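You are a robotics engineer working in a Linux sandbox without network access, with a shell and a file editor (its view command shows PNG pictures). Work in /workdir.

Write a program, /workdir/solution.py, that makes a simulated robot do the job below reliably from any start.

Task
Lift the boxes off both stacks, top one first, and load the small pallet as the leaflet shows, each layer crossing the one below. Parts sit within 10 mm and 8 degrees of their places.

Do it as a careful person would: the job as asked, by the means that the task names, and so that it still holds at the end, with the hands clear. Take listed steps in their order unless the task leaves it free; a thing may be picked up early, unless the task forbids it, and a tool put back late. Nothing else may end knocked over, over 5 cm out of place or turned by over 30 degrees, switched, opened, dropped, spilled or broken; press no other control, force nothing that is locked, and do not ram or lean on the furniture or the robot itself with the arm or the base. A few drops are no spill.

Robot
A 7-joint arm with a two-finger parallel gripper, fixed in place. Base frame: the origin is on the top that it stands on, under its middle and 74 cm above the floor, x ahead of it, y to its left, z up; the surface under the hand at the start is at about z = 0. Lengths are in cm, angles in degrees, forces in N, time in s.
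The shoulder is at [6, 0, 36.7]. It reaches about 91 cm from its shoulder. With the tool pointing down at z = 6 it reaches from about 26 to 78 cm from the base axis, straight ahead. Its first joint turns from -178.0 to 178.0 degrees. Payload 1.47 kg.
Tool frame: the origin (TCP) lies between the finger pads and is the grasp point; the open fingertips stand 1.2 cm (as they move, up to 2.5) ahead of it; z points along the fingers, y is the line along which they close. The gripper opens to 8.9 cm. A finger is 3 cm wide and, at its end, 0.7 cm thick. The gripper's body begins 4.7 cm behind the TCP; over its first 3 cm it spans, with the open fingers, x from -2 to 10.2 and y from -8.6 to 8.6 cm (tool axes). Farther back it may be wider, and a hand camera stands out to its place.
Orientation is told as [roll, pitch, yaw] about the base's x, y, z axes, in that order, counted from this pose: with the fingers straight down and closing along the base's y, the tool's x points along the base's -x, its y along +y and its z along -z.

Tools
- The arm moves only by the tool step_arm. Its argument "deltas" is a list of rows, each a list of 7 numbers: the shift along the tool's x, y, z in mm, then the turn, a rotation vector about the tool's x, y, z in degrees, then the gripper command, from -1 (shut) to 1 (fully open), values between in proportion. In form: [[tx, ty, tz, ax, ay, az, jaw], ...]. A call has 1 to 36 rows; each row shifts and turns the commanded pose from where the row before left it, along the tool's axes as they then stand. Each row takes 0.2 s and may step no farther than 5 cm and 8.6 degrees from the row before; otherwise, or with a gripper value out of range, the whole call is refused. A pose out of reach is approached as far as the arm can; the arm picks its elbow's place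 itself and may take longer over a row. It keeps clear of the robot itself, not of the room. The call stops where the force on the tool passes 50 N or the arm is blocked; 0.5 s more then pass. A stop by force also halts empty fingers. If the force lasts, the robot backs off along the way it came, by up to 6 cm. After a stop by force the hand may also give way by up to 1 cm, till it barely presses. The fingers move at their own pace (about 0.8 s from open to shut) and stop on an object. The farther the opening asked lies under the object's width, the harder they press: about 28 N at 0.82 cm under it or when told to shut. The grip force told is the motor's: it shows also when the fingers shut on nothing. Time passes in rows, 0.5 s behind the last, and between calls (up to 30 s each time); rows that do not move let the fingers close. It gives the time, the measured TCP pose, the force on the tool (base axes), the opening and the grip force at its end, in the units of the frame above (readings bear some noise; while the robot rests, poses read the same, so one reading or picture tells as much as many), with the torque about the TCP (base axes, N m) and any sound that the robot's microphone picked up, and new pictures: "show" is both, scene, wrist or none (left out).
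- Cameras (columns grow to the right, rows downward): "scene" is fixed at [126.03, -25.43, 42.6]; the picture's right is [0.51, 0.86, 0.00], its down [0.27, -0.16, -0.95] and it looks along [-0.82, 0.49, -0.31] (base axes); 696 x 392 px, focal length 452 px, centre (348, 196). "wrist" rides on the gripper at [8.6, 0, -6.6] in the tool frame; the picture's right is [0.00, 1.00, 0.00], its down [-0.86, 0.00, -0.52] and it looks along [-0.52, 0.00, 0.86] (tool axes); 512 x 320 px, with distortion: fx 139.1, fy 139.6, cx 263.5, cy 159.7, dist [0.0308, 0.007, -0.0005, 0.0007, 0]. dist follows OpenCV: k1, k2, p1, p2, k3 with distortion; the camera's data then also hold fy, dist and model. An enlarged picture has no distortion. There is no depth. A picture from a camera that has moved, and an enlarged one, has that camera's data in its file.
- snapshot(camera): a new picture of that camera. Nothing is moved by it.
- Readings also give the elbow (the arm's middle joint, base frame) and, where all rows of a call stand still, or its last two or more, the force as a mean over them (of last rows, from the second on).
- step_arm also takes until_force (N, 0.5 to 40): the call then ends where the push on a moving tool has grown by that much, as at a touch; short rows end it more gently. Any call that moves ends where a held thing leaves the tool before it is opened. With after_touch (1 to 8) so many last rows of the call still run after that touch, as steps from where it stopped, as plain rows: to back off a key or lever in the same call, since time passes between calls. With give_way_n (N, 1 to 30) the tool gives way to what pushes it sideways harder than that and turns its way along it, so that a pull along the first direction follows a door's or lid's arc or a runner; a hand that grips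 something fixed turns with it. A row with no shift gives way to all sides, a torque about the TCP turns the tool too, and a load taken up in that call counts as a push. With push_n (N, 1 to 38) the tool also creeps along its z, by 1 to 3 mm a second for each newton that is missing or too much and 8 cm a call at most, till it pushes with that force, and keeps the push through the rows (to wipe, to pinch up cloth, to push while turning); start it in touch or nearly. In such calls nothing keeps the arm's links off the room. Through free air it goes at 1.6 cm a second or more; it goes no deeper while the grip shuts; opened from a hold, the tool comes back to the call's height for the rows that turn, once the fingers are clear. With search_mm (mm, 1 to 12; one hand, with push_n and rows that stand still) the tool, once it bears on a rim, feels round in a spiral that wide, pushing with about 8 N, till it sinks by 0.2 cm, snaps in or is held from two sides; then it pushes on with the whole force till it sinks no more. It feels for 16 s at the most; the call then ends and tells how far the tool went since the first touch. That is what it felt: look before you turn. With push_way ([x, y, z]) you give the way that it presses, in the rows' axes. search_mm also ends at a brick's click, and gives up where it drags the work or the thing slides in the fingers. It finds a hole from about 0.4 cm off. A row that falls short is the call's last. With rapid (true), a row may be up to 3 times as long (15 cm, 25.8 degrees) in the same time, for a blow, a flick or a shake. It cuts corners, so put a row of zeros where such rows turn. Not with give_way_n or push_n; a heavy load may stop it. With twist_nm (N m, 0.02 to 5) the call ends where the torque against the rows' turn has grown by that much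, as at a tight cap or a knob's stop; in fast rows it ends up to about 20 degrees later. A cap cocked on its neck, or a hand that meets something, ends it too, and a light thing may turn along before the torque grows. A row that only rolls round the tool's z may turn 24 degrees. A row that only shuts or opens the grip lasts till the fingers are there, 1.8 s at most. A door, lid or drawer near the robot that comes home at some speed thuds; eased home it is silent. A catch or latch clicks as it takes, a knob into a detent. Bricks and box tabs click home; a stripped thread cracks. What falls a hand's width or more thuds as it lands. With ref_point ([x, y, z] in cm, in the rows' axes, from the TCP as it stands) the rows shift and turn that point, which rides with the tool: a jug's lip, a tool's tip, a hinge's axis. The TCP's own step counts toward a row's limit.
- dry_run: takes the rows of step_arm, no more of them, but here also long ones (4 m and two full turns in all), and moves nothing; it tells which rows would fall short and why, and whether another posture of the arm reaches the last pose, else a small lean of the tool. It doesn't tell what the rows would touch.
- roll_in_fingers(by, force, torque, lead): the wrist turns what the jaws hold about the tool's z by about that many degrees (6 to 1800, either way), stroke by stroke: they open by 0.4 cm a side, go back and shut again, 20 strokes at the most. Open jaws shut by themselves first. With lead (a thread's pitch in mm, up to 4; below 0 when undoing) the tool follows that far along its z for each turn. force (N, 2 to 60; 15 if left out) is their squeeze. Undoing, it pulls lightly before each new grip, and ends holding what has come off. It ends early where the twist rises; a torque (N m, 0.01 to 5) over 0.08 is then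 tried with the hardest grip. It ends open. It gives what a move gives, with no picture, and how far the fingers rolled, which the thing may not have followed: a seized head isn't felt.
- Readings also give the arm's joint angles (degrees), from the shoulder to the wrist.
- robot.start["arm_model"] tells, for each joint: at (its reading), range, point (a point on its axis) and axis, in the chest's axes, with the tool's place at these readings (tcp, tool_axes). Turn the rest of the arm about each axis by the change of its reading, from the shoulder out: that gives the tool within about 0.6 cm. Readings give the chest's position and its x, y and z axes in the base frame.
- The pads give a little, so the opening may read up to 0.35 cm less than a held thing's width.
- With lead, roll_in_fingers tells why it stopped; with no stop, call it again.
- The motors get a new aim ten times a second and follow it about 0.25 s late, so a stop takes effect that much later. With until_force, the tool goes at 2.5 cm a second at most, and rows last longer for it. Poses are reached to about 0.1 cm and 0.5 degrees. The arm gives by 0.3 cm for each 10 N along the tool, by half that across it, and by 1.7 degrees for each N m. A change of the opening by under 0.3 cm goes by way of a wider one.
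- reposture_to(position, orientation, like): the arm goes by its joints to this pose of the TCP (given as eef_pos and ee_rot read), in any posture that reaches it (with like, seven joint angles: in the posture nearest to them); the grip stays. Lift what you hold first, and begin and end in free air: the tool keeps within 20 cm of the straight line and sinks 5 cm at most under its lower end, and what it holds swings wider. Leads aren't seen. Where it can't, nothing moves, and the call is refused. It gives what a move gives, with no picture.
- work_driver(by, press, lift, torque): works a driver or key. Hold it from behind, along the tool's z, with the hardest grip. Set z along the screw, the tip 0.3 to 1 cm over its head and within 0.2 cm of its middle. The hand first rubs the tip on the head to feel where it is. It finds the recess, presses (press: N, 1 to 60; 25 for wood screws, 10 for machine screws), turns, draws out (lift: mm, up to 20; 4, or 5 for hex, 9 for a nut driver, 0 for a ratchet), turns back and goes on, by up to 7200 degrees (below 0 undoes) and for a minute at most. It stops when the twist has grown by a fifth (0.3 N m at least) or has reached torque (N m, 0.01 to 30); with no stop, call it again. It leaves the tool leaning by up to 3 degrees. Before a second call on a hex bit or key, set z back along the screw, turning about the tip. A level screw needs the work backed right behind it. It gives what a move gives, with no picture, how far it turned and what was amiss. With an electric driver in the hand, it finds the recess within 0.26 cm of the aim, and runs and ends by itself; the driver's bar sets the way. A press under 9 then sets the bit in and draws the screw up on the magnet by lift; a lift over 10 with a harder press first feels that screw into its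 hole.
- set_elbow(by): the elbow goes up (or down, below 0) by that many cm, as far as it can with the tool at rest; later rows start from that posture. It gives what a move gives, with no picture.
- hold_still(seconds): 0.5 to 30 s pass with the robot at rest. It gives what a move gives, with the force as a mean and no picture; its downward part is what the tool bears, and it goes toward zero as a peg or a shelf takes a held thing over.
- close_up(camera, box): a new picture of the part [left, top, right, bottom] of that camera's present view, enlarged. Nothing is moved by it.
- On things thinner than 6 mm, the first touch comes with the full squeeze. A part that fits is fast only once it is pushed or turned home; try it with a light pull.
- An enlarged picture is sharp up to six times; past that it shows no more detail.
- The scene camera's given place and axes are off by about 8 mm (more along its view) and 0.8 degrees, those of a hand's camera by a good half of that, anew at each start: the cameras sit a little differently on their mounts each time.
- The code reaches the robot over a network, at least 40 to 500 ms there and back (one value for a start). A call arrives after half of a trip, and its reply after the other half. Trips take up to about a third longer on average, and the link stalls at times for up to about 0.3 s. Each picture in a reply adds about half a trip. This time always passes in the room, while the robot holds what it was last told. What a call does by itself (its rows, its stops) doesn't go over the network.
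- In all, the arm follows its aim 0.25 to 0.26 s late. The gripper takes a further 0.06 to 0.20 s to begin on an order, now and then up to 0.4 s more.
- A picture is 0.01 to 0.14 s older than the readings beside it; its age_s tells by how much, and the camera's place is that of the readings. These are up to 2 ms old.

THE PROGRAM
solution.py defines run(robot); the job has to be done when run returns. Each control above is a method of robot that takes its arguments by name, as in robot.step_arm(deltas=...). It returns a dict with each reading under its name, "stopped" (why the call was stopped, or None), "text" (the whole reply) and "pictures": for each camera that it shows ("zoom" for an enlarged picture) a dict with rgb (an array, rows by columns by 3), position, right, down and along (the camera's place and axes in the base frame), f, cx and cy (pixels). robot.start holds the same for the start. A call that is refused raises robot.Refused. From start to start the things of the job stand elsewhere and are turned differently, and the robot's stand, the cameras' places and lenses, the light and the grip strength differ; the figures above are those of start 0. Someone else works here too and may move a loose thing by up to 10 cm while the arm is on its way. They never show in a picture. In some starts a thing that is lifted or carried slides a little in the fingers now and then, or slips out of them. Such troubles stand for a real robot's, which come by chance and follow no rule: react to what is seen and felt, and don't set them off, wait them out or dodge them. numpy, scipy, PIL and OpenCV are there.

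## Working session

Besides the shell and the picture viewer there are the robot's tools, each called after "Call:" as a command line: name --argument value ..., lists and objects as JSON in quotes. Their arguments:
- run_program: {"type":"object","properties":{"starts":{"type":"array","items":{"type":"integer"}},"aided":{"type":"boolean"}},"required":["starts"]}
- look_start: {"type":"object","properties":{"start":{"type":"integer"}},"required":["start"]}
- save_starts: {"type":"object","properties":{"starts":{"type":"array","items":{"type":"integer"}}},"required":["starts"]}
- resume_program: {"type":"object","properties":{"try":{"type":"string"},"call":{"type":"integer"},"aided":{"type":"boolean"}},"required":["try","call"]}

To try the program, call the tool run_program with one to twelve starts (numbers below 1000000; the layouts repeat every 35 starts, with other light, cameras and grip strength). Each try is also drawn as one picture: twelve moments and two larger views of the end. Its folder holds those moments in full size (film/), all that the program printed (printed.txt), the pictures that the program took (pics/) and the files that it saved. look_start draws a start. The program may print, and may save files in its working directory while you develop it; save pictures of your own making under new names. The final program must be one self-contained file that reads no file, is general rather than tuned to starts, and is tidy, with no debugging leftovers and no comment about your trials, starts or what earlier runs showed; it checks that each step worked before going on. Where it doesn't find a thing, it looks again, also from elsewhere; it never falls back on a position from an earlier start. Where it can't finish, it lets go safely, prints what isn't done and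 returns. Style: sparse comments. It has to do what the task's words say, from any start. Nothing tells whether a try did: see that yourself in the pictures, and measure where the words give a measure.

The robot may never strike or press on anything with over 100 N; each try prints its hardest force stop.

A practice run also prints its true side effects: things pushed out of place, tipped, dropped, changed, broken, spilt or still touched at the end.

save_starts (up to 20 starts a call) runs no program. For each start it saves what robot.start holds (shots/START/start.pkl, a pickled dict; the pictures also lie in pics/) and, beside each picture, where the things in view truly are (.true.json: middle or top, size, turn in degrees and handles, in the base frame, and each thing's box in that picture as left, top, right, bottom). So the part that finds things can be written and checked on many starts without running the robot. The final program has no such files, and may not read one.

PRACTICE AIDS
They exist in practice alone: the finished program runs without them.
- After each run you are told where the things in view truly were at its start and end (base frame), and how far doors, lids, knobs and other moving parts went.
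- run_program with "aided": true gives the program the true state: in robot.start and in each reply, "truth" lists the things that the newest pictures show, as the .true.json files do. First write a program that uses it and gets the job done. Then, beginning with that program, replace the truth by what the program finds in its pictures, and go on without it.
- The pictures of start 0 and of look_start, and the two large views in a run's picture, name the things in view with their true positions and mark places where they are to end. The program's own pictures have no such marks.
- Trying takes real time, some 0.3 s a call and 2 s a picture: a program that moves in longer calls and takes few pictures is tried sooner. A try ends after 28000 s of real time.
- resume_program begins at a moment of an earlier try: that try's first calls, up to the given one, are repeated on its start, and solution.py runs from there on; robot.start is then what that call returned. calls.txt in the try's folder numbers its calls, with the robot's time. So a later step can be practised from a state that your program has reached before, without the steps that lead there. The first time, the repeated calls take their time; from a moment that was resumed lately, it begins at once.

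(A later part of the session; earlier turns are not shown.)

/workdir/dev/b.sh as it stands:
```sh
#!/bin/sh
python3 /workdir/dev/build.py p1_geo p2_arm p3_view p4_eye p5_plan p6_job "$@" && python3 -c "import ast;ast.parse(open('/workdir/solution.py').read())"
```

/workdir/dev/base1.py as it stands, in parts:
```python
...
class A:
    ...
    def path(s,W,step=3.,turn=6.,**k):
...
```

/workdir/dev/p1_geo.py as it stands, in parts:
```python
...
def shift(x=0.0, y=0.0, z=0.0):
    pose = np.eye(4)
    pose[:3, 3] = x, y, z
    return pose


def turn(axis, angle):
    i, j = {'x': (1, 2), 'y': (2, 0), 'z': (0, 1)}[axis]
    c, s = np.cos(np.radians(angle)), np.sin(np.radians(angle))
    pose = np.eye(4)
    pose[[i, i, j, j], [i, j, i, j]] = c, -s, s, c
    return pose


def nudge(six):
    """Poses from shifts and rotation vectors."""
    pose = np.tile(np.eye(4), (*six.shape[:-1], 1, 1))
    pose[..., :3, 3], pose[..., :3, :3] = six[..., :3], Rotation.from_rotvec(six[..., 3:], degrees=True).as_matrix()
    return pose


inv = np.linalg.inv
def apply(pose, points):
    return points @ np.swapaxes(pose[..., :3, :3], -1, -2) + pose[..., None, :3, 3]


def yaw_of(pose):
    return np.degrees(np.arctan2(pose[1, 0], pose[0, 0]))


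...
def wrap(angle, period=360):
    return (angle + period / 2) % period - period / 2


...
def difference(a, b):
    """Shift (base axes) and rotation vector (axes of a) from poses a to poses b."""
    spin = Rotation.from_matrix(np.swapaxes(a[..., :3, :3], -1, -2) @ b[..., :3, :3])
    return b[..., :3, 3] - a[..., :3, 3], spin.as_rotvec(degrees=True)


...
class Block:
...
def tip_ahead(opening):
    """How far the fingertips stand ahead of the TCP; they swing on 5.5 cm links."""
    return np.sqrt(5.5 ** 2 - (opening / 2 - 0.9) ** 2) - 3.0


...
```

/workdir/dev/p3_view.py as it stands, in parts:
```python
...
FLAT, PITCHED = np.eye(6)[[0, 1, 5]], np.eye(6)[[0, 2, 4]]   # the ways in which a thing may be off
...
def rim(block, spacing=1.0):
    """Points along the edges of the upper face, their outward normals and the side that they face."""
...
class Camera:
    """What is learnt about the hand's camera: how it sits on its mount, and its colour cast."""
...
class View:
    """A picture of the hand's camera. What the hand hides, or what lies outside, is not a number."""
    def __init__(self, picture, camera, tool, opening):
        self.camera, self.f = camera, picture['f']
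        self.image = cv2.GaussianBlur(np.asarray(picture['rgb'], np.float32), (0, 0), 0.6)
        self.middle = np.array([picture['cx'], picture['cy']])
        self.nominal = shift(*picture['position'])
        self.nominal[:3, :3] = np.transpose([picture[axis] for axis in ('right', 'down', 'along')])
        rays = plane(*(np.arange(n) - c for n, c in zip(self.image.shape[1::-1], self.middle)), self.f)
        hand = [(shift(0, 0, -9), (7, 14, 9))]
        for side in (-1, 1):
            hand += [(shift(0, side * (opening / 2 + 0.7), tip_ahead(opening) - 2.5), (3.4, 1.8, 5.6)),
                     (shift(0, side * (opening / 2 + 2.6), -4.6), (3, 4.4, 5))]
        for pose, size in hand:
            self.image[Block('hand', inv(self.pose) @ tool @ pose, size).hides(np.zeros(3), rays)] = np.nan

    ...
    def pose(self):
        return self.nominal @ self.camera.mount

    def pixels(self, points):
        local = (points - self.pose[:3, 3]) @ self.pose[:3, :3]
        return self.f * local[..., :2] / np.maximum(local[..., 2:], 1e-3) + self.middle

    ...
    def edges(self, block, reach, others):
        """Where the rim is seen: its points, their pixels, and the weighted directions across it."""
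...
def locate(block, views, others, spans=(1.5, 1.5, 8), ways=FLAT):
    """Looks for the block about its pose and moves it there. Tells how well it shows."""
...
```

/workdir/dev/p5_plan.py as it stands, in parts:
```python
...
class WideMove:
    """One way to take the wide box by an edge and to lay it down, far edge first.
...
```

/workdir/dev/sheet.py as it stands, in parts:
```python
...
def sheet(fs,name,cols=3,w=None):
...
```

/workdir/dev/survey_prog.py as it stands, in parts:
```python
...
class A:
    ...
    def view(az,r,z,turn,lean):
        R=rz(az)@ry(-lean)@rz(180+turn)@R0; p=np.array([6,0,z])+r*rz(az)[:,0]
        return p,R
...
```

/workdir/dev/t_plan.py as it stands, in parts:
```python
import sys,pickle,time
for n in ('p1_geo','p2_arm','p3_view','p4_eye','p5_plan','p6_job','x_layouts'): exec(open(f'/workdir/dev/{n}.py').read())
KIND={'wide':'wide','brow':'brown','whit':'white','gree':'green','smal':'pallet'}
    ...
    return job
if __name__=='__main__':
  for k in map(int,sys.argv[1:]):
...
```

```bash
cd /workdir; cut -c1-210 runs/017_start141/log.txt; echo; cut -c1-190 runs/017_start145/log.txt | head -120
```

```text
0 survey 
2     scan<find_pallet pallet pic [0] sup 0.80 moved [ 0.02 -0.16  0.  ] [ 0.  0. -0.] | [ 32.52 -28.16   1.55]
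15     find_pallet<survey pallet pic [0] sup 0.79 moved [-0.02  0.    0.  ] [0. 0. 0.] | err 0.52 [ 0.49 -0.16 -0.05] yaw -0.0 tilt 0/0
15     find_pallet<survey pallet pic [1] sup 0.97 moved [-0.78  0.13  0.  ] [ 0.  0. -0.] | err 0.27 [-0.26 -0.03 -0.05] yaw -0.3 tilt 0/0
15     find_pallet<survey pallet pic [2] sup 0.96 moved [-0.57  0.14  0.  ] [ 0.  0. -0.] | err 0.08 [-0.06 -0.02 -0.05] yaw -0.4 tilt 0/0
15     find_pallet<survey pallet pic [3] sup 0.97 moved [-0.45 -0.01  0.  ] [ 0.  0. -0.] | err 0.20 [ 0.07 -0.18 -0.05] yaw -0.2 tilt 0/0
23 map_table 
23     scan<map_table leaflet pic [0, 1, 2, 3, 4, 5] sup 0.89 moved [ 0.66 -0.11  0.19] [-0. -0. -0.] | [53.16  1.5  13.3 ]
23 find 
23     scan<find wide pic [0, 1, 2, 3, 4, 5] sup 0.92 moved [ 0.28 -0.03  0.  ] [0. 0. 1.] | [  7.22 -38.45  16.9 ]
34     confirm<check wide pic [6] sup 0.95 moved [-0.05 -0.07  0.  ] [0. 0. 0.] | err 0.15 [-0.13 -0.08  0.  ] yaw -0.1 tilt 0/0
34 find 
34     scan<find brown pic [0, 1, 2, 3, 4, 5, 6] sup 0.70 moved [-0.27 -0.34  0.  ] [ 0.  0. -1.] | [ 53.42 -40.56  12.  ]
34     scan<find brown pic [0, 1, 2, 3, 4, 5, 6] sup 0.62 moved [-0.38 -0.37  0.  ] [ 0.  0. -3.] | [ 56.03 -22.46  12.  ]
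40     confirm<check brown pic [7] sup 0.96 moved [-0.01  0.08  0.  ] [ 0.  0. -0.] | err 0.18 [-0.14 -0.11  0.  ] yaw -0.2 tilt 0/0
43     confirm<check brown pic [8] sup 0.97 moved [-0.02  0.09  0.  ] [0. 0. 0.] | err 0.18 [-0.11 -0.14  0.  ] yaw -0.1 tilt 0/0
43 load_wide 
43 carry_wide 
50    wide plan depth 1.6 tilt 24 skew 0 heading 90 [-114.   44.  -32.  100.   61.  131.  110.]
52     face<carry_wide wide pic [9] sup 0.94 moved [ 0.01 -0.   -0.34] [-0.  2. -0.] | err 0.38 [ 0.19 -0.33  0.  ] yaw -2.1 tilt 0/0
64     face<feel_wide wide pic [10] sup 0.92 moved [-0.05 -0.   -0.01] [ 0. -0.  0.] | err 0.40 [ 0.15 -0.37 -0.06] yaw -1.7 tilt 0/0
68     face<feel_wide wide pic [11] sup 0.92 moved [ 0.2  -0.    0.14] [ 0. -1.  0.] | err 0.06 [-0.03 -0.03 -0.04] yaw -0.3 tilt 24/24
86 recover 
90     confirm<check wide pic [12] sup 0.98 moved [0.27 0.08 0.  ] [ 0.  0. -0.] | err 0.16 [-0.07 -0.14  0.  ] yaw -0.4 tilt 0/0
90 find 
93 !! TROUBLE the arm found no way to its next posture | raise Trouble('the arm found no way to its next posture') fr [19.31, -32.44, 42.37] o 8.81 F [0.4, 0.7, 0.3] 
93 let_go 
98 END cpu 15 pics 13 ['wide', 'brown', 'white', 'green'] mount [ 0.18 -0.23  0.48] [ 0.06  0.06 -0.44] cast [-0.06  0.07] [('leaflet', array([53.16,  1.5 , 13.3 ]), array([42. , 30.5,  0.4])), ('wall', array([

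0 survey 
4     scan<find_pallet pallet pic [0] sup 0.81 moved [-0.1  -0.02  0.  ] [0. 0. 1.] | [42.45  2.92  1.55]
16     find_pallet<survey pallet pic [0] sup 0.81 moved [-0.   -0.01  0.  ] [0. 0. 0.] | err 0.13 [ 0.06  0.11 -0.05] yaw 0.2 tilt 0/0
16     find_pallet<survey pallet pic [1] sup 0.91 moved [-0.15  0.16  0.  ] [0. 0. 0.] | err 0.22 [-0.17  0.12 -0.05] yaw 0.3 tilt 0/0
16     find_pallet<survey pallet pic [2] sup 0.90 moved [0.06 0.07 0.  ] [0. 0. 0.] | err 0.22 [ 0.05  0.21 -0.05] yaw 0.4 tilt 0/0
16     find_pallet<survey pallet pic [3] sup 0.92 moved [-0.09 -0.11  0.  ] [0. 0. 0.] | err 0.08 [ 0.06 -0.03 -0.05] yaw 0.2 tilt 0/0
23 map_table 
23     scan<map_table leaflet pic [0, 1, 2, 3, 4, 5] sup 0.83 moved [ 0.23  0.37 -0.64] [-0. -2. -1.] | [37.03 42.81 13.3 ]
23 find 
23     scan<find wide pic [0, 1, 2, 3, 4, 5] sup 0.80 moved [-0.09  0.12  0.  ] [ 0.  0. -0.] | [ 25.36 -19.04  16.9 ]
34     confirm<check wide pic [6] sup 0.71 moved [0.16 0.25 0.  ] [ 0.  0. -0.] | err 0.02 [-0.01  0.01  0.  ] yaw 0.5 tilt 0/0
34 find 
34     scan<find brown pic [0, 1, 2, 3, 4, 5, 6] sup 0.91 moved [0.14 0.17 0.  ] [ 0.  0. -0.] | [51.87 23.68 12.  ]
34     scan<find brown pic [0, 1, 2, 3, 4, 5, 6] sup 0.73 moved [-0.06 -0.21  0.  ] [ 0.  0. -2.] | [66.7  14.93 12.  ]
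38     confirm<check brown pic [7] sup 0.96 moved [-0.15 -0.14  0.  ] [0. 0. 0.] | err 0.13 [-0.13 -0.    0.  ] yaw 0.9 tilt 0/0
40     confirm<check brown pic [8] sup 0.96 moved [-0.26  0.32  0.  ] [0. 0. 0.] | err 0.24 [-0.24 -0.    0.  ] yaw 1.1 tilt 0/0
40 load_wide 
40 carry_wide 
48    wide plan depth 1.6 tilt 24 skew 0 heading 90 [-68.  49. -27.  88.  39. 139. -81.]
50     face<carry_wide wide pic [9] sup 0.99 moved [ 0.28 -0.   -0.46] [-0. -2. -0.] | err 0.61 [-0.26  0.56  0.  ] yaw 1.9 tilt 0/0
59     face<feel_wide wide pic [10] sup 0.96 moved [-0.11 -0.   -0.01] [-0.  2.  0.] | err 0.45 [0.03 0.45 0.02] yaw -0.4 tilt 0/0
64     face<feel_wide wide pic [11] sup 0.70 moved [ 0.07  0.   -0.32] [-0. -1. -0.] | err 0.37 [-0.36  0.08 -0.  ] yaw -0.1 tilt 24/25
80 recover 
82     confirm<check wide pic [12] sup 0.82 moved [ 0.16 -0.2   0.  ] [0. 0. 0.] | err 0.12 [-0.12  0.01 -0.  ] yaw 0.3 tilt 0/0
82 find 
84     scan<find brown pic [13] sup 0.85 moved [0.13 0.09 0.  ] [0. 0. 1.] | [ 23.35 -23.03  12.  ]
84     scan<find brown pic [13] sup 0.85 moved [0.37 0.04 0.  ] [0. 0. 2.] | [66.5  14.87 12.  ]
84     scan<find brown pic [13] sup 0.76 moved [ 0.13 -0.01  0.  ] [ 0.  0. -0.] | [52.04 23.62 12.  ]
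84     scan<find brown pic [13] sup 0.82 moved [ 0.07 -0.47  0.  ] [ 0.  0. -0.] | [ 27.13 -14.54  12.  ]
87     confirm<check brown pic [14] sup 0.95 moved [0.12 0.   0.  ] [0. 0. 0.] | err 0.07 [-0.07  0.02  0.  ] yaw -0.2 tilt 0/0
89     confirm<check brown pic [15] sup 0.90 moved [0.09 0.02 0.  ] [ 0.  0. -0.] | err 0.06 [-0.06 -0.02  0.  ] yaw 0.5 tilt 0/0
89 load_layer 
91 carry_carton brown [52.04 23.54 12.  ] o0 R0 p-0 -> [49.29  0.27] q [ 25  16   3 115  -1  49 -48]
93     confirm<carry_carton brown pic [16] sup 0.97 moved [-0.12 -0.06  0.  ] [ 0.  0. -0.] | err 0.10 [-0.04 -0.09  0.  ] yaw 0.4 tilt 0/0
103     face<feel_carton brown pic [17] sup 0.69 moved [ 0.68  0.   -0.72] [-0. -9. -0.] | err 0.92 [ 0.08  0.61 -0.69] yaw 0.2 tilt 9/0
105     face<feel_carton brown pic [18] sup 0.91 moved [-0.05  0.   -0.42] [ 0. -4.  0.] | err 1.32 [ 0.33  0.33 -1.24] yaw 0.1 tilt 4/9
116     confirm<carry_carton brown pic [19] sup 0.98 moved [-0.78 -0.07  0.  ] [ 0.  0. -0.] | err 0.17 [-0.11 -0.13 -0.  ] yaw 0.1 tilt 0/0
118 carry_carton brown [48.79 -0.33 10.5 ] o0 R0 p-0 -> [49.29  0.27] q [ 11   3 -12 136   1  42 -46]
118     confirm<carry_carton brown pic [20] sup 0.99 moved [-0.02  0.01  0.  ] [0. 0. 0.] | err 0.19 [-0.13 -0.15 -0.  ] yaw 0.1 tilt 0/0
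127     face<feel_carton brown pic [21] sup 0.83 moved [ 0.56 -0.   -0.82] [ -0. -10.   0.] | err 0.90 [ 0.23  0.23 -0.83] yaw 0.1 tilt 10/0
128     face<feel_carton brown pic [22] sup 0.93 moved [ 0.22 -0.   -0.34] [ 0. -4. -0.] | err 1.30 [ 0.32  0.28 -1.23] yaw 0.1 tilt 4/10
139     confirm<carry_carton brown pic [23] sup 0.97 moved [-0.67 -0.05  0.  ] [ 0.  0. -0.] | err 0.20 [-0.15 -0.14 -0.  ] yaw 0.2 tilt 0/0
140 carry_carton brown [48.85 -0.24 10.5 ] o0 R0 p-0 -> [49.29  0.27] q [ 11   3 -11 136   1  41 -46]
141     confirm<carry_carton brown pic [24] sup 1.00 moved [-0.01 -0.01  0.  ] [0. 0. 0.] | err 0.21 [-0.14 -0.16 -0.  ] yaw 0.3 tilt 0/0
150     face<feel_carton brown pic [25] sup 0.72 moved [ 0.57 -0.   -0.81] [ 0. -9. -0.] | err 0.86 [ 0.18  0.22 -0.81] yaw 0.3 tilt 9/0
151     face<feel_carton brown pic [26] sup 0.94 moved [ 0.21  0.   -0.4 ] [ 0. -4. -0.] | err 1.27 [ 0.26  0.32 -1.2 ] yaw 0.2 tilt 4/9
161     confirm<carry_carton brown pic [27] sup 0.98 moved [-0.81  0.06  0.  ] [0. 0. 0.] | err 0.13 [-0.12 -0.06 -0.  ] yaw -0.5 tilt 0/0
162 carry_carton brown [48.68 -0.26 10.5 ] o0 R0 p-0 -> [49.29  0.27] q [ 10   3 -10 136   1  41 -46]
163     confirm<carry_carton brown pic [28] sup 0.99 moved [ 0.   -0.01  0.  ] [0. 0. 0.] | err 0.12 [-0.11 -0.07 -0.  ] yaw -0.3 tilt 0/0
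173     face<feel_carton brown pic [29] sup 0.75 moved [-0.04 -0.   -0.07] [-0. -0.  0.] | err 0.22 [-0.13 -0.17 -0.03] yaw -0.4 tilt 0/0
174     face<feel_carton brown pic [30] sup 0.83 moved [ 0.6   0.   -0.88] [ -0. -10.   0.] | err 1.00 [ 0.27  0.25 -0.93] yaw -0.0 tilt 10/0
184     confirm<carry_carton brown pic [31] sup 0.98 moved [-0.63 -0.08  0.  ] [0. 0. 0.] | err 0.23 [-0.19 -0.13 -0.  ] yaw -0.5 tilt 0/0
187 carry_carton brown [ 27.04 -14.52  12.  ] o0 R0 p-15 -> [35.42  5.45] q [-31 -14  -1 150  -3  59  -6]
187     confirm<carry_carton brown pic [32] sup 0.86 moved [0.3  0.04 0.  ] [ 0.  0. -0.] | err 0.36 [-0.35  0.07  0.  ] yaw 0.5 tilt 0/0
198     face<feel_carton brown pic [33] sup 0.40 moved [ 0.86 -0.   -0.87] [ 0. -8.  0.] | err 1.55 [-1.15  0.51 -0.91] yaw 0.5 tilt 9/0
198     face<feel_carton brown pic [33] sup 0.70 moved [-1.74 -0.   -0.98] [ 0. 12. -0.] | err 1.68 [ 1.21 -0.57 -1.02] yaw 0.5 tilt 12/0
201     face<feel_carton brown pic [34] sup 0.82 moved [ 0.23 -0.    0.29] [-0. -3.  0.] | err 1.29 [ 0.67  0.64 -0.91] yaw 0.2 tilt 3/11
210     confirm<carry_carton brown pic [35] sup 0.91 moved [ 1.25 -0.01  0.  ] [0. 0. 0.] | err 0.14 [-0.07 -0.12 -0.  ] yaw 0.7 tilt 0/0
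212 carry_carton brown [34.53  4.58 10.5 ] o0 R0 p-15 -> [35.42  5.45] q [ 16  -8   0 147  -9  55 -23]
213     confirm<carry_carton brown pic [36] sup 0.96 moved [ 0.04 -0.06  0.  ] [ 0.  0. -0.] | err 0.18 [-0.14 -0.11 -0.  ] yaw 0.6 tilt 0/0
221     face<feel_carton brown pic [37] sup 0.77 moved [ 0.22  0.   -0.29] [-0. -3. -0.] | err 0.39 [-0.24 -0.23 -0.21] yaw 0.5 tilt 3/0
222     face<feel_carton brown pic [38] sup 0.72 moved [ 0.37 -0.   -0.81] [-0. -7. -0.] | err 1.26 [-0.43 -0.51 -1.07] yaw 0.4 tilt 7/3
232     confirm<carry_carton brown pic [39] sup 0.94 moved [-0.57 -0.03  0.  ] [0. 0. 0.] | err 0.16 [-0.11 -0.12 -0.  ] yaw 0.5 tilt 0/0
236 carry_carton brown [66.45 14.73 12.  ] o-1.8 R0 p-0 -> [44.95  9.8 ] q [ 12  34   0  88   0  58 106]
237     confirm<carry_carton brown pic [40] sup 0.97 moved [ 0.07 -0.01  0.  ] [ 0.  0. -0.] | err 0.17 [-0.13  0.1   0.  ] yaw 0.6 tilt 0/0
247     face<feel_carton brown pic [41] sup 0.54 moved [ 0.87 -0.   -1.28] [-0. -3. -0.] | err 1.66 [ 0.02  0.88 -1.41] yaw 0.4 tilt 3/0
247     face<feel_carton brown pic [41] sup 0.32 moved [ 0.72  0.   -2.06] [ -0. -17.  -0.] | err 2.31 [ 0.01  0.73 -2.19] yaw 0.3 tilt 16/0
249     face<feel_carton brown pic [42] sup 0.33 moved [ 0.94 -0.   -0.43] [-0. -7.  0.] | err 1.11 [-0.69  0.68 -0.55] yaw 0.2 tilt 7/0
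249     face<feel_carton brown pic [42] sup 0.30 moved [ 0.34 -0.   -0.55] [ -0. -19.   0.] | err 0.77 [-0.26  0.25 -0.67] yaw 0.1 tilt 19/0
259     confirm<carry_carton brown pic [43] sup 0.88 moved [0.17 0.15 0.  ] [ 0.  0. -0.] | err 0.18 [-0.18  0.01 -0.  ] yaw 0.2 tilt 0/0
262 carry_carton brown [ 23.23 -22.98  12.  ] o-1.8 R0 p-0 -> [39.76 -4.08] q [-50 -23  -1 159   0  44 -28]
263     confirm<carry_carton brown pic [44] sup 0.93 moved [0.07 0.05 0.  ] [ 0.  0. -0.] | err 0.15 [-0.15 -0.    0.  ] yaw -0.3 tilt 0/0
274     face<feel_carton brown pic [45] sup 0.54 moved [-0.3   0.   -0.34] [ 0.  1. -0.] | err 0.24 [ 0.15 -0.07 -0.18] yaw -0.4 tilt 1/0
274     face<feel_carton brown pic [45] sup 0.42 moved [-0.17 -0.   -0.11] [ 0. -1.  0.] | err 0.06 [ 0.02 -0.02  0.05] yaw -0.4 tilt 1/0
280     face<feel_carton brown pic [46] sup 0.29 moved [-0.53  0.    0.02] [ 0. -0.  0.] | err 0.33 [-0.22  0.22  0.11] yaw 0.1 tilt 0/0
280     face<feel_carton brown pic [46] sup 0.35 moved [ 1.86  0.   -1.93] [  0. -13.   0.] | err 2.77 [ 1.47 -1.46 -1.84] yaw 0.1 tilt 13/0
290     confirm<carry_carton brown pic [47] sup 0.78 moved [ 0.01 -0.01  0.  ] [ 0.  0. -0.] | err 0.11 [ 0.06 -0.1  -0.  ] yaw 0.2 tilt 0/0
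290 inspect 
294     confirm<inspect brown pic [48] sup 0.93 moved [0.26 0.06 0.  ] [0. 0. 0.] | err 0.11 [-0.06  0.09 -0.  ] yaw 0.7 tilt 0/0
294     confirm<inspect brown pic [48] sup 0.88 moved [-0.   -0.01  0.  ] [0. 0. 0.] | err 0.17 [-0.17  0.01 -0.  ] yaw 0.2 tilt 0/0
294     confirm<inspect brown pic [48] sup 0.81 moved [-0.17 -0.09  0.  ] [ 0.  0. -0.] | err 0.13 [-0.12 -0.04 -0.  ] yaw -0.1 tilt 0/0
294     confirm<inspect brown pic [48] sup 0.84 moved [ 0.36 -0.05  0.  ] [ 0.  0. -0.] | err 0.20 [-0.2  -0.04 -0.  ] yaw 0.1 tilt 0/0
294 load_layer 
297 carry_carton white [51.97 23.5   7.2 ] o0 R0 p-0 -> [44.99 -4.06] q [ 26  21   2 117  -1  42 -49]
299     confirm<carry_carton white pic [49] sup 0.99 moved [0.22 0.05 0.  ] [ 0.  0. -1.] | err 0.14 [-0.12 -0.08  0.  ] yaw 0.2 tilt 0/0
308     face<feel_carton white pic [50] sup 0.68 moved [ 0.63 -0.   -0.83] [-0. -9.  0.] | err 0.99 [ 0.15  0.61 -0.76] yaw 0.3 tilt 9/0
311     face<feel_carton white pic [51] sup 0.85 moved [ 0.04  0.   -0.85] [ 0. -5.  0.] | err 1.40 [ 0.39  0.32 -1.31] yaw 0.2 tilt 5/10
322     confirm<carry_carton white pic [52] sup 0.90 moved [-1.11 -0.16  0.  ] [0. 0. 1.] | err 0.10 [-0.07 -0.06 -0.  ] yaw 0.0 tilt 0/0
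323 carry_carton white [44.33 -4.96 15.3 ] o0 R0 p-0 -> [44.99 -4.06] q [ -7 -10   0 141   0  49 -54]
324     confirm<carry_carton white pic [53] sup 0.93 moved [-0.01 -0.01  0.  ] [ 0.  0. -0.] | err 0.10 [-0.07 -0.07 -0.  ] yaw -0.1 tilt 0/0
332     face<feel_carton white pic [54] sup 0.78 moved [ 0.54  0.   -1.02] [ -0. -10.  -0.] | err 0.90 [ 0.22  0.33 -0.81] yaw -0.0 tilt 10/0
334     face<feel_carton white pic [55] sup 0.87 moved [ 0.23  0.   -0.33] [-0. -4. -0.] | err 1.35 [ 0.33  0.31 -1.27] yaw 0.4 tilt 4/10
343     confirm<carry_carton white pic [56] sup 0.91 moved [-1.07 -0.    0.  ] [0. 0. 0.] | err 0.13 [-0.06 -0.12 -0.  ] yaw 0.4 tilt 0/0
345 carry_carton white [44.24 -4.82 15.3 ] o0 R0 p-0 -> [44.99 -4.06] q [ -6 -10  -1 141   0  49 -52]
346     confirm<carry_carton white pic [57] sup 0.93 moved [-0.02  0.01  0.  ] [ 0.  0. -0.] | err 0.15 [-0.07 -0.13 -0.  ] yaw 0.3 tilt 0/0
355     face<feel_carton white pic [58] sup 0.77 moved [ 0.48 -0.   -0.81] [ -0. -10.  -0.] | err 0.92 [ 0.23  0.27 -0.85] yaw 0.3 tilt 10/1
356     face<feel_carton white pic [59] sup 0.81 moved [ 0.15  0.   -0.3 ] [-0. -3.  0.] | err 1.22 [ 0.25  0.27 -1.16] yaw 0.2 tilt 3/10
366     confirm<carry_carton white pic [60] sup 0.92 moved [-0.84 -0.05  0.  ] [ 0.  0. -0.] | err 0.11 [-0.06 -0.09 -0.  ] yaw 0.2 tilt 0/0
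368 carry_carton white [44.44 -4.69 15.3 ] o0 R0 p-0 -> [44.99 -4.06] q [ -6 -10  -1 141   0  49 -52]
369     confirm<carry_carton white pic [61] sup 0.94 moved [-0.06  0.03  0.  ] [ 0.  0. -0.] | err 0.17 [-0.12 -0.12 -0.  ] yaw 0.1 tilt 0/0
377     face<feel_carton white pic [62] sup 0.77 moved [ 0.49 -0.   -0.88] [ -0. -10.  -0.] | err 0.93 [ 0.21  0.28 -0.86] yaw -0.0 tilt 10/0
379     face<feel_carton white pic [63] sup 0.85 moved [ 0.26  0.   -0.31] [-0. -4. -0.] | err 1.26 [ 0.35  0.31 -1.17] yaw -0.0 tilt 4/10
389     confirm<carry_carton white pic [64] sup 0.90 moved [-1.18 -0.12  0.  ] [0. 0. 1.] | err 0.17 [-0.15 -0.09 -0.  ] yaw 0.7 tilt 0/0
391 carry_carton white [44.25 -4.99 15.3 ] o0 R0 p-0 -> [44.99 -4.06] q [ -6 -10  -2 141  -1  49 -53]
392     confirm<carry_carton white pic [65] sup 0.92 moved [-0.02 -0.    0.  ] [ 0.  0. -0.] | err 0.19 [-0.16 -0.1  -0.  ] yaw 0.6 tilt 0/0
401     face<feel_carton white pic [66] sup 0.76 moved [ 0.46  0.   -0.84] [ -0. -10.  -0.] | err 0.86 [ 0.25  0.28 -0.78] yaw 0.3 tilt 10/0
403     face<feel_carton white pic [67] sup 0.77 moved [ 0.23 -0.   -0.35] [ 0. -4. -0.] | err 1.29 [ 0.29  0.26 -1.22] yaw 0.3 tilt 4/10
413     confirm<carry_carton white pic [68] sup 0.88 moved [-0.95  0.02  0.  ] [0. 0. 1.] | err 0.15 [-0.09 -0.12 -0.  ] yaw -0.2 tilt 0/0
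415 carry_carton white [ 27.04 -14.52   7.2 ] o0 R0 p-15 -> [39.72  9.78] q [-31 -15  -1 150  -3  60  -6]
416     confirm<carry_carton white pic [69] sup 0.90 moved [ 0.5  -0.02  0.  ] [0. 0. 1.] | err 0.33 [-0.31  0.11  0.  ] yaw 0.3 tilt 0/0
428     face<feel_carton white pic [70] sup 0.72 moved [-0.61 -0.    0.1 ] [-0. -2.  0.] | err 0.16 [ 0.15 -0.05 -0.02] yaw 0.4 tilt 2/0
431     face<feel_carton white pic [71] sup 0.99 moved [ 0.56  0.   -0.09] [-0.  1.  0.] | err 0.32 [-0.25 -0.2   0.06] yaw 0.1 tilt 1/1
442     confirm<carry_carton white pic [72] sup 0.99 moved [-0.19  0.07  0.  ] [ 0.  0. -0.] | err 0.14 [-0.1  -0.04  0.1 ] yaw -0.0 tilt 0/0
446 carry_carton white [66.36 14.7   7.2 ] o1.8 R0 p-0 -> [49.28  5.5 ] q [ 15  37   1  84   0  60 110]
447     confirm<carry_carton white pic [73] sup 0.99 moved [-0.11 -0.08  0.  ] [ 0.  0. -1.] | err 0.16 [-0.16 -0.01  0.  ] yaw -0.1 tilt 0/0
457     face<feel_carton white pic [74] sup 0.74 moved [ 0.1   0.   -0.33] [0. 1. 0.] | err 0.29 [-0.01 -0.05 -0.29] yaw 0.0 tilt 1/0
460     face<feel_carton white pic [75] sup 0.85 moved [-0.55  0.   -0.61] [-0. 11. -0.] | err 1.07 [ 0.39 -0.39 -0.92] yaw 0.0 tilt 11/1
464       stop: stopped in row 6: the force on the tool changed by as much as was aske [48.44, 6.86, 20.32] goal [48.46  6.88 18.81] F [-0.3, 0.1, -2.7] o 5.6 
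464 !! TROUBLE a move ended short (stopped in row 6: the force on the tool changed by as much as was asked; the commanded pose now lies on the row's line, as far along as the tool got) | arm
464 let_go 
```

```bash
cd /workdir; cat > dev/rep.py <<'E'
import pickle,sys,glob,time
for n in ('p1_geo','p2_arm','p3_view','p4_eye','p5_plan','p6_job'): exec(open(f'/workdir/dev/{n}.py').read())
np.set_printoptions(precision=2,suppress=True,linewidth=200)
sys.path.insert(0,'/workdir/dev'); from sheet import sheet
KIND={'wide':'wide','brow':'brown','whit':'white','gree':'green','smal':'pallet'}
def load(run): return pickle.load(open(glob.glob(f'/workdir/runs/{run}*/pics.pkl')[-1],'rb'))
def views_of(P,F):
    cam=Camera(); cam.mount,cam.cast=F['mount'],F['cast']
    return [View(P[n][0],cam,P[n][1],P[n][2]) for n in F['pics']]
def true_of(P,F):
    T=[t for t in P[F['pics'][-1]][3] if KIND.get(t['name'][:4])==F['kind']]
    return min(T,key=lambda t:np.linalg.norm(t['centre']-F['start'][:3,3])) if T else None
def others_of(F): return [Block(*o) for o in F['others']]
def draw(view,blocks,S=1.25,edges=None,text='',raw=None,truth=()):
    im=cv2.resize(np.nan_to_num(view.image[...,::-1],nan=90).astype(np.uint8) if raw is None else np.ascontiguousarray(raw[...,::-1]),None,fx=S,fy=S,interpolation=cv2.INTER_CUBIC)
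    for bs,col in((truth,(0,255,0)),(blocks,(0,0,255))):
      for b in bs:
        for p in view.pixels(apply(b.pose,rim(b,0.5)[0])): cv2.circle(im,tuple(np.clip((p+.5)*S,-99,9999).astype(int)),1,col,-1)
    if edges:
      for b in blocks:
        for p in view.edges(b,edges,[])[1]: cv2.circle(im,tuple(((p+.5)*S).astype(int)),2,(255,0,0),-1)
    cv2.putText(im,text,(4,int(310*S)),0,0.6,(0,255,255),2)
    return im
if __name__=='__main__':
    P,FF=load(sys.argv[1]); ims=[]
    for n in map(int,sys.argv[2:]):
        Fs=[F for F in FF if F['pics']==[n]]
        if not Fs:
            ims.append(cv2.resize(np.ascontiguousarray(P[n][0]['rgb'][...,::-1]),None,fx=1.25,fy=1.25)); continue
        F=Fs[0]; v=views_of(P,F)[0]
        ims.append(draw(v,[Block(F['kind'],F['end'],F['size'])],edges=0.3,text='%d %.2f'%(n,F['sup']),truth=[Block(F['kind'],F['start'],F['size'])]))
    sheet(ims,'/workdir/tmp/s.png',3)
E
python3 dev/rep.py 017_start145 9 10 11 17 29 33 41 45 50
```

```text
(no output)
```

View /workdir/tmp/s.png

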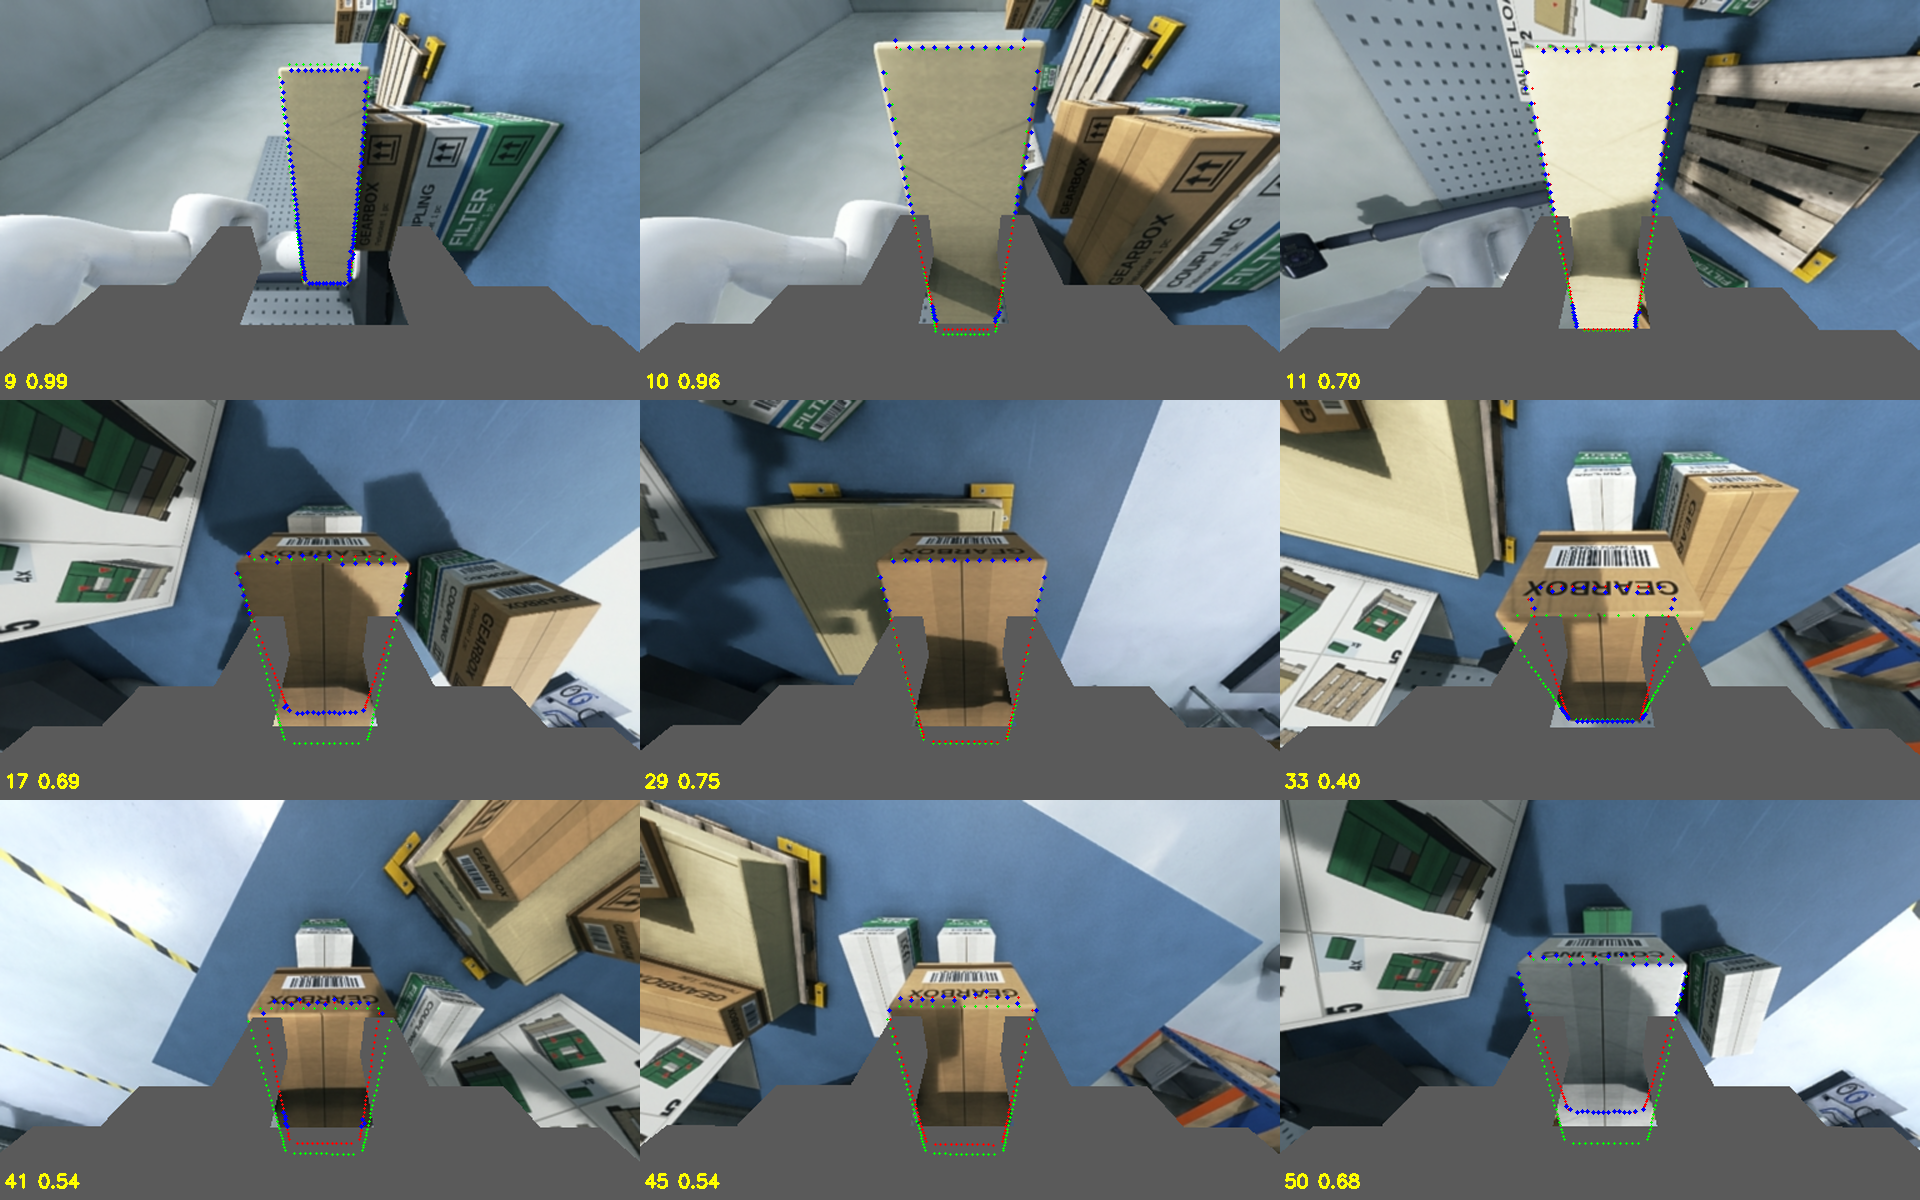

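```bash
cd /workdir; cat > tmp/raw.py <<'E'
exec(open('/workdir/dev/rep.py').read().split("if __name__")[0])
P,FF=load('017_start145')
print([(F['pics'][0],F['kind'][0],round(F['sup'],2)) for F in FF if F['kind']=='green'][:30])
ims=[cv2.resize(np.ascontiguousarray(P[n][0]['rgb'][...,::-1]),None,fx=1.25,fy=1.25,interpolation=cv2.INTER_CUBIC) for n in (17,33,41,70,74)+tuple([F['pics'][0] for F in FF if F['kind']=='green' and F['who'].startswith('face')][:1])]
sheet(ims,'tmp/s.png',3)
E
python3 tmp/raw.py; grep -n -E "TROUBLE|stop:" runs/017_start145/log.txt | cut -c1-200 | head -20; tail -5 runs/017_start141/calls.txt | cut -c1-400
```

```text
[(85, 'g', np.float64(0.98)), (86, 'g', np.float64(0.52)), (86, 'g', np.float64(0.71)), (87, 'g', np.float64(0.83)), (88, 'g', np.float64(0.59)), (89, 'g', np.float64(0.53))]
118:464       stop: stopped in row 6: the force on the tool changed by as much as was aske [48.44, 6.86, 20.32] goal [48.46  6.88 18.81] F [-0.3, 0.1, -2.7] o 5.6 
119:464 !! TROUBLE a move ended short (stopped in row 6: the force on the tool changed by as much as was asked; the commanded pose now lies on the row's line, as far along as the tool got) | arm.go(sh
121:465       stop: stopped in row 3: the force on the tool changed by as much as was aske [48.36, 6.88, 20.26] goal [48.44  6.86  3.  ] F [1.3, -0.5, -1.1] o 5.6 
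150:532       stop: stopped in row 6: the force on the tool changed by as much as was aske [49.69, -0.08, 25.02] goal [49.59 -0.01 23.83] F [1.0, -1.8, 0.5] o 5.61 
151:532 !! TROUBLE a move ended short (stopped in row 6: the force on the tool changed by as much as was asked; the commanded pose now lies on the row's line, as far along as the tool got) | arm.go(sh
153:533       stop: stopped in row 3: the force on the tool changed by as much as was aske [49.69, -0.06, 25.01] goal [49.69 -0.08  3.  ] F [0.5, -0.4, 0.3] o 5.61 
338:1077 !! TROUBLE a green box was not found | raise Trouble(f'a {kind} box was not found') [38.03, -7.03, 48.0] o 8.89 F [0.1, -0.1, 0.3] 
40 89.9 s close_up
41 92.7 s reposture_to
42 96.5 s step_arm
43 97.5 s step_arm
44 98.5 s step_arm
```

View /workdir/tmp/s.png

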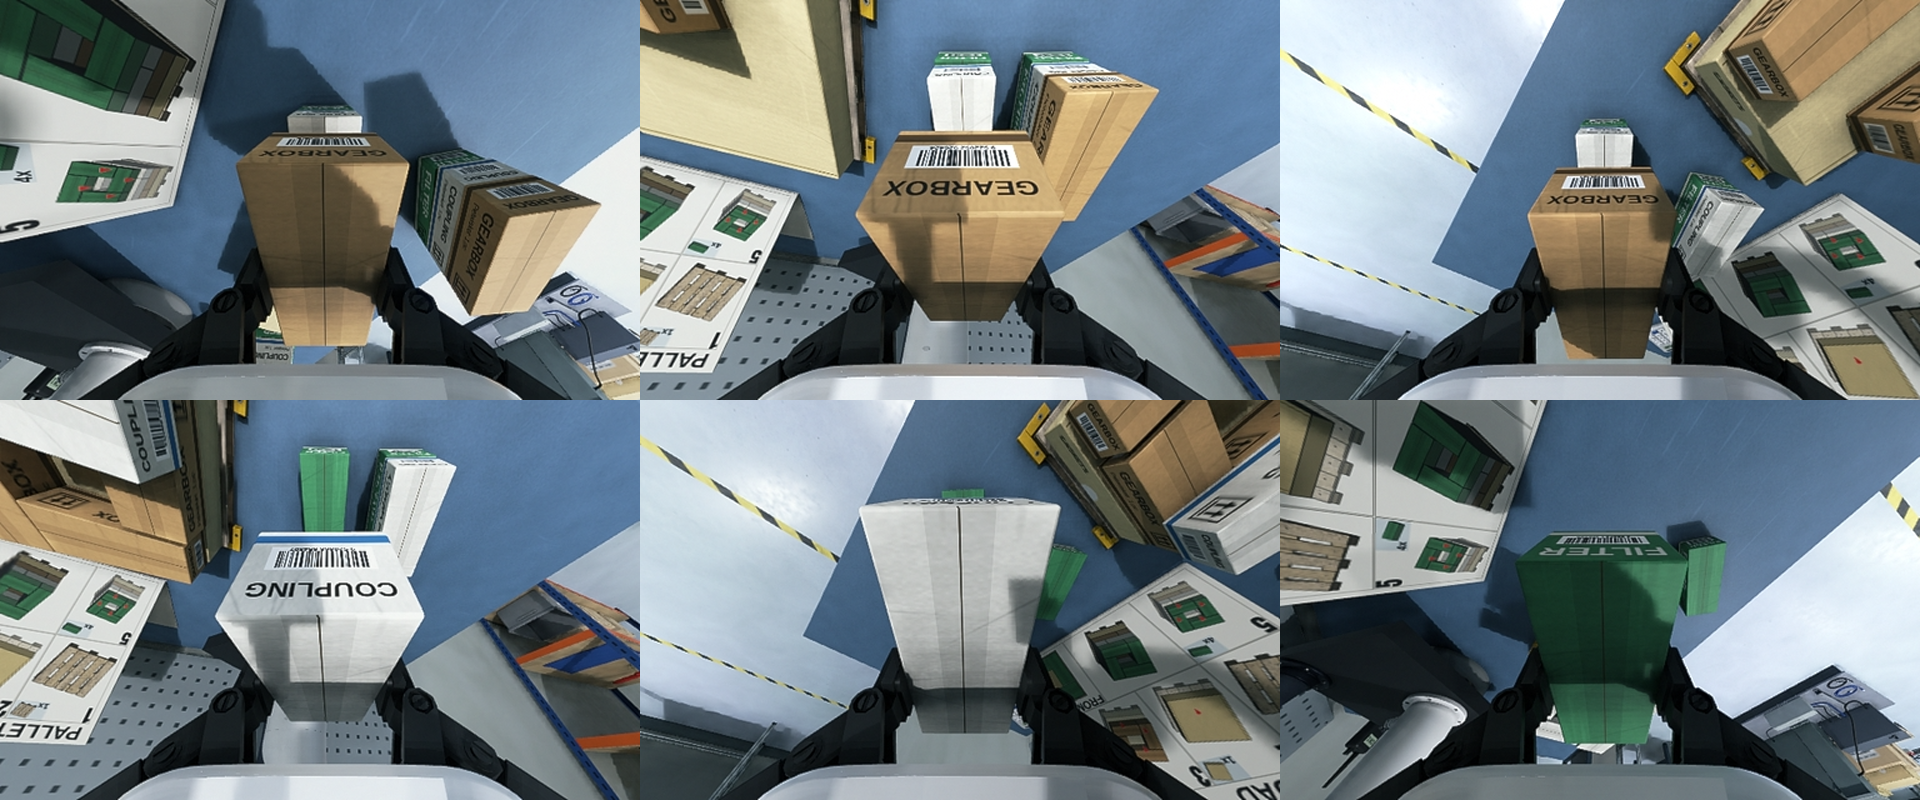

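```bash
cd /workdir; python3 - <<'E'
s=open('dev/p3_view.py').read()
old=s[s.index("        hand = [(shift(0, 0, -9)"):s.index("        for pose, size in hand:")]
s=s.replace(old,'''        hand = [(shift(0, 0, -9), (4.6, 14, 9))]
        for side in (-1, 1) * (opening > 7.5):
            hand += [(shift(0, side * (opening / 2 + 0.7), tip_ahead(opening) - 2.5), (3.4, 1.8, 5.6)),
                     (shift(0, side * (opening / 2 + 2.6), -4.6), (3, 4.4, 5))]
''')
open('dev/p3_view.py','w').write(s)
E
cat > dev/t_hand.py <<'E'
exec(open('/workdir/dev/rep.py').read().split("if __name__")[0])
rng=np.random.default_rng(0)
for run in sys.argv[1:]:
    P,FF=load(run); done=set(); res=[]
    for F in FF:
        n=F['pics'][0]
        if not F['who'].startswith('face') or n in done: continue
        done.add(n); t=true_of(P,F); v=views_of(P,F)
        if t is None: continue
        wide=F['kind']=='wide'; base=F['start'].copy()
        if not wide:
            if t['tilt']>2: continue
            base=shift(*t['centre'])@turn('z',t['yaw']+180*(abs(wrap(yaw_of(base)-t['yaw']))>90))
            d=(F['start'][:3,3]-base[:3,3])@base[:3,1]; base=base@shift(0,d)
        o=[]
        for k in range(6):
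            b=Block(F['kind'],base@nudge((rng.uniform(-1,1,3)*(1,0.6,7)*(k>0))@PITCHED),F['size'])
            s=locate(b,v,[],(1.5,1,10),PITCHED); p=b.pose@inv(WideMove.FACE) if wide else b.pose
            e=(p[:3,3]-t['centre'])@b.pose[:3,:3]; o.append((e[0],e[2],wrap(yaw_of(p)-t['yaw'],90) if wide else difference(base,p)[1][1],s))
        o=np.array(o); res.append(o)
        if np.abs(o[:,:2]).max()>0.35 or o[:,3].min()<0.6: print(n,F['kind'],'x',o[:,0],'z',o[:,1],'a',o[:,2].round(),'s',o[:,3])
    r=np.vstack(res); print(run,len(res),'mean',r.mean(0),'std',r.std(0))
E
python3 dev/t_hand.py 017_start145 017_start141
```

```text
9 wide x [0.43 0.44 0.45 0.44 0.44 0.44] z [-0.43 -0.43 -0.44 -0.43 -0.43 -0.43] a [2. 2. 2. 2. 2. 2.] s [0.99 0.99 0.99 0.99 0.99 0.99]
10 wide x [0.42 0.42 0.42 0.42 0.42 0.42] z [-0.26 -0.25 -0.25 -0.25 -0.25 -0.26] a [1. 1. 1. 1. 1. 1.] s [0.92 0.92 0.93 0.93 0.93 0.92]
11 wide x [0.35 0.36 0.34 0.34 0.36 0.37] z [-0.29 -0.3  -0.29 -0.28 -0.31 -0.31] a [1. 1. 1. 1. 1. 1.] s [0.77 0.77 0.77 0.76 0.77 0.77]
33 brown x [ 0.63  1.52 -0.43 -0.43  1.63  0.32] z [-0.45 -0.46  0.06  0.06 -0.49  0.04] a [-5. -4. -0. -0. -4.  0.] s [0.5  0.56 0.7  0.71 0.53 0.7 ]
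37 brown x [ 0.14 -0.47  0.1   0.14 -0.51 -0.47] z [0.11 0.11 0.1  0.11 0.11 0.11] a [ 0. -0.  0.  0. -0. -0.] s [0.92 0.82 0.87 0.92 0.78 0.82]
41 brown x [-0.36  0.27  0.3   0.13  0.26  0.14] z [-0.1  -0.13 -0.12 -0.1  -0.12 -0.11] a [1. 1. 1. 1. 1. 1.] s [0.85 0.81 0.8  0.81 0.81 0.8 ]
45 brown x [ 0.53  0.52  0.53  0.55  0.01 -0.  ] z [-0.09 -0.09 -0.1  -0.08 -0.08 -0.07] a [-1. -1. -1. -1. -1. -1.] s [0.86 0.86 0.86 0.85 0.86 0.86]
46 brown x [-0.39 -0.39 -0.38 -0.37 -0.38 -0.38] z [0.04 0.04 0.04 0.03 0.04 0.03] a [1. 1. 1. 1. 1. 1.] s [0.69 0.69 0.69 0.69 0.69 0.69]
70 white x [ 0.45  1.1  -0.37 -0.37 -0.39 -0.38] z [-0.36 -0.28  0.09  0.09  0.1   0.1 ] a [-4. -2. -1. -1. -1. -1.] s [0.65 0.71 0.78 0.78 0.79 0.79]
80 white x [ 0.41  0.37 -0.08 -0.09  0.4   0.38] z [-0.05 -0.06 -0.06 -0.07 -0.07 -0.08] a [-1. -1. -0. -0. -0. -0.] s [0.71 0.71 0.79 0.81 0.7  0.7 ]
017_start145 26 mean [-0.01 -0.05 -0.06  0.82] std [0.34 0.15 1.19 0.08]
10 wide x [-0.36 -0.36 -0.36 -0.36 -0.36 -0.36] z [-0.22 -0.22 -0.22 -0.22 -0.22 -0.22] a [-2. -2. -2. -2. -2. -2.] s [0.88 0.88 0.88 0.88 0.88 0.88]
017_start141 3 mean [-0.21 -0.16 -1.48  0.92] std [0.18 0.09 0.74 0.03]
```

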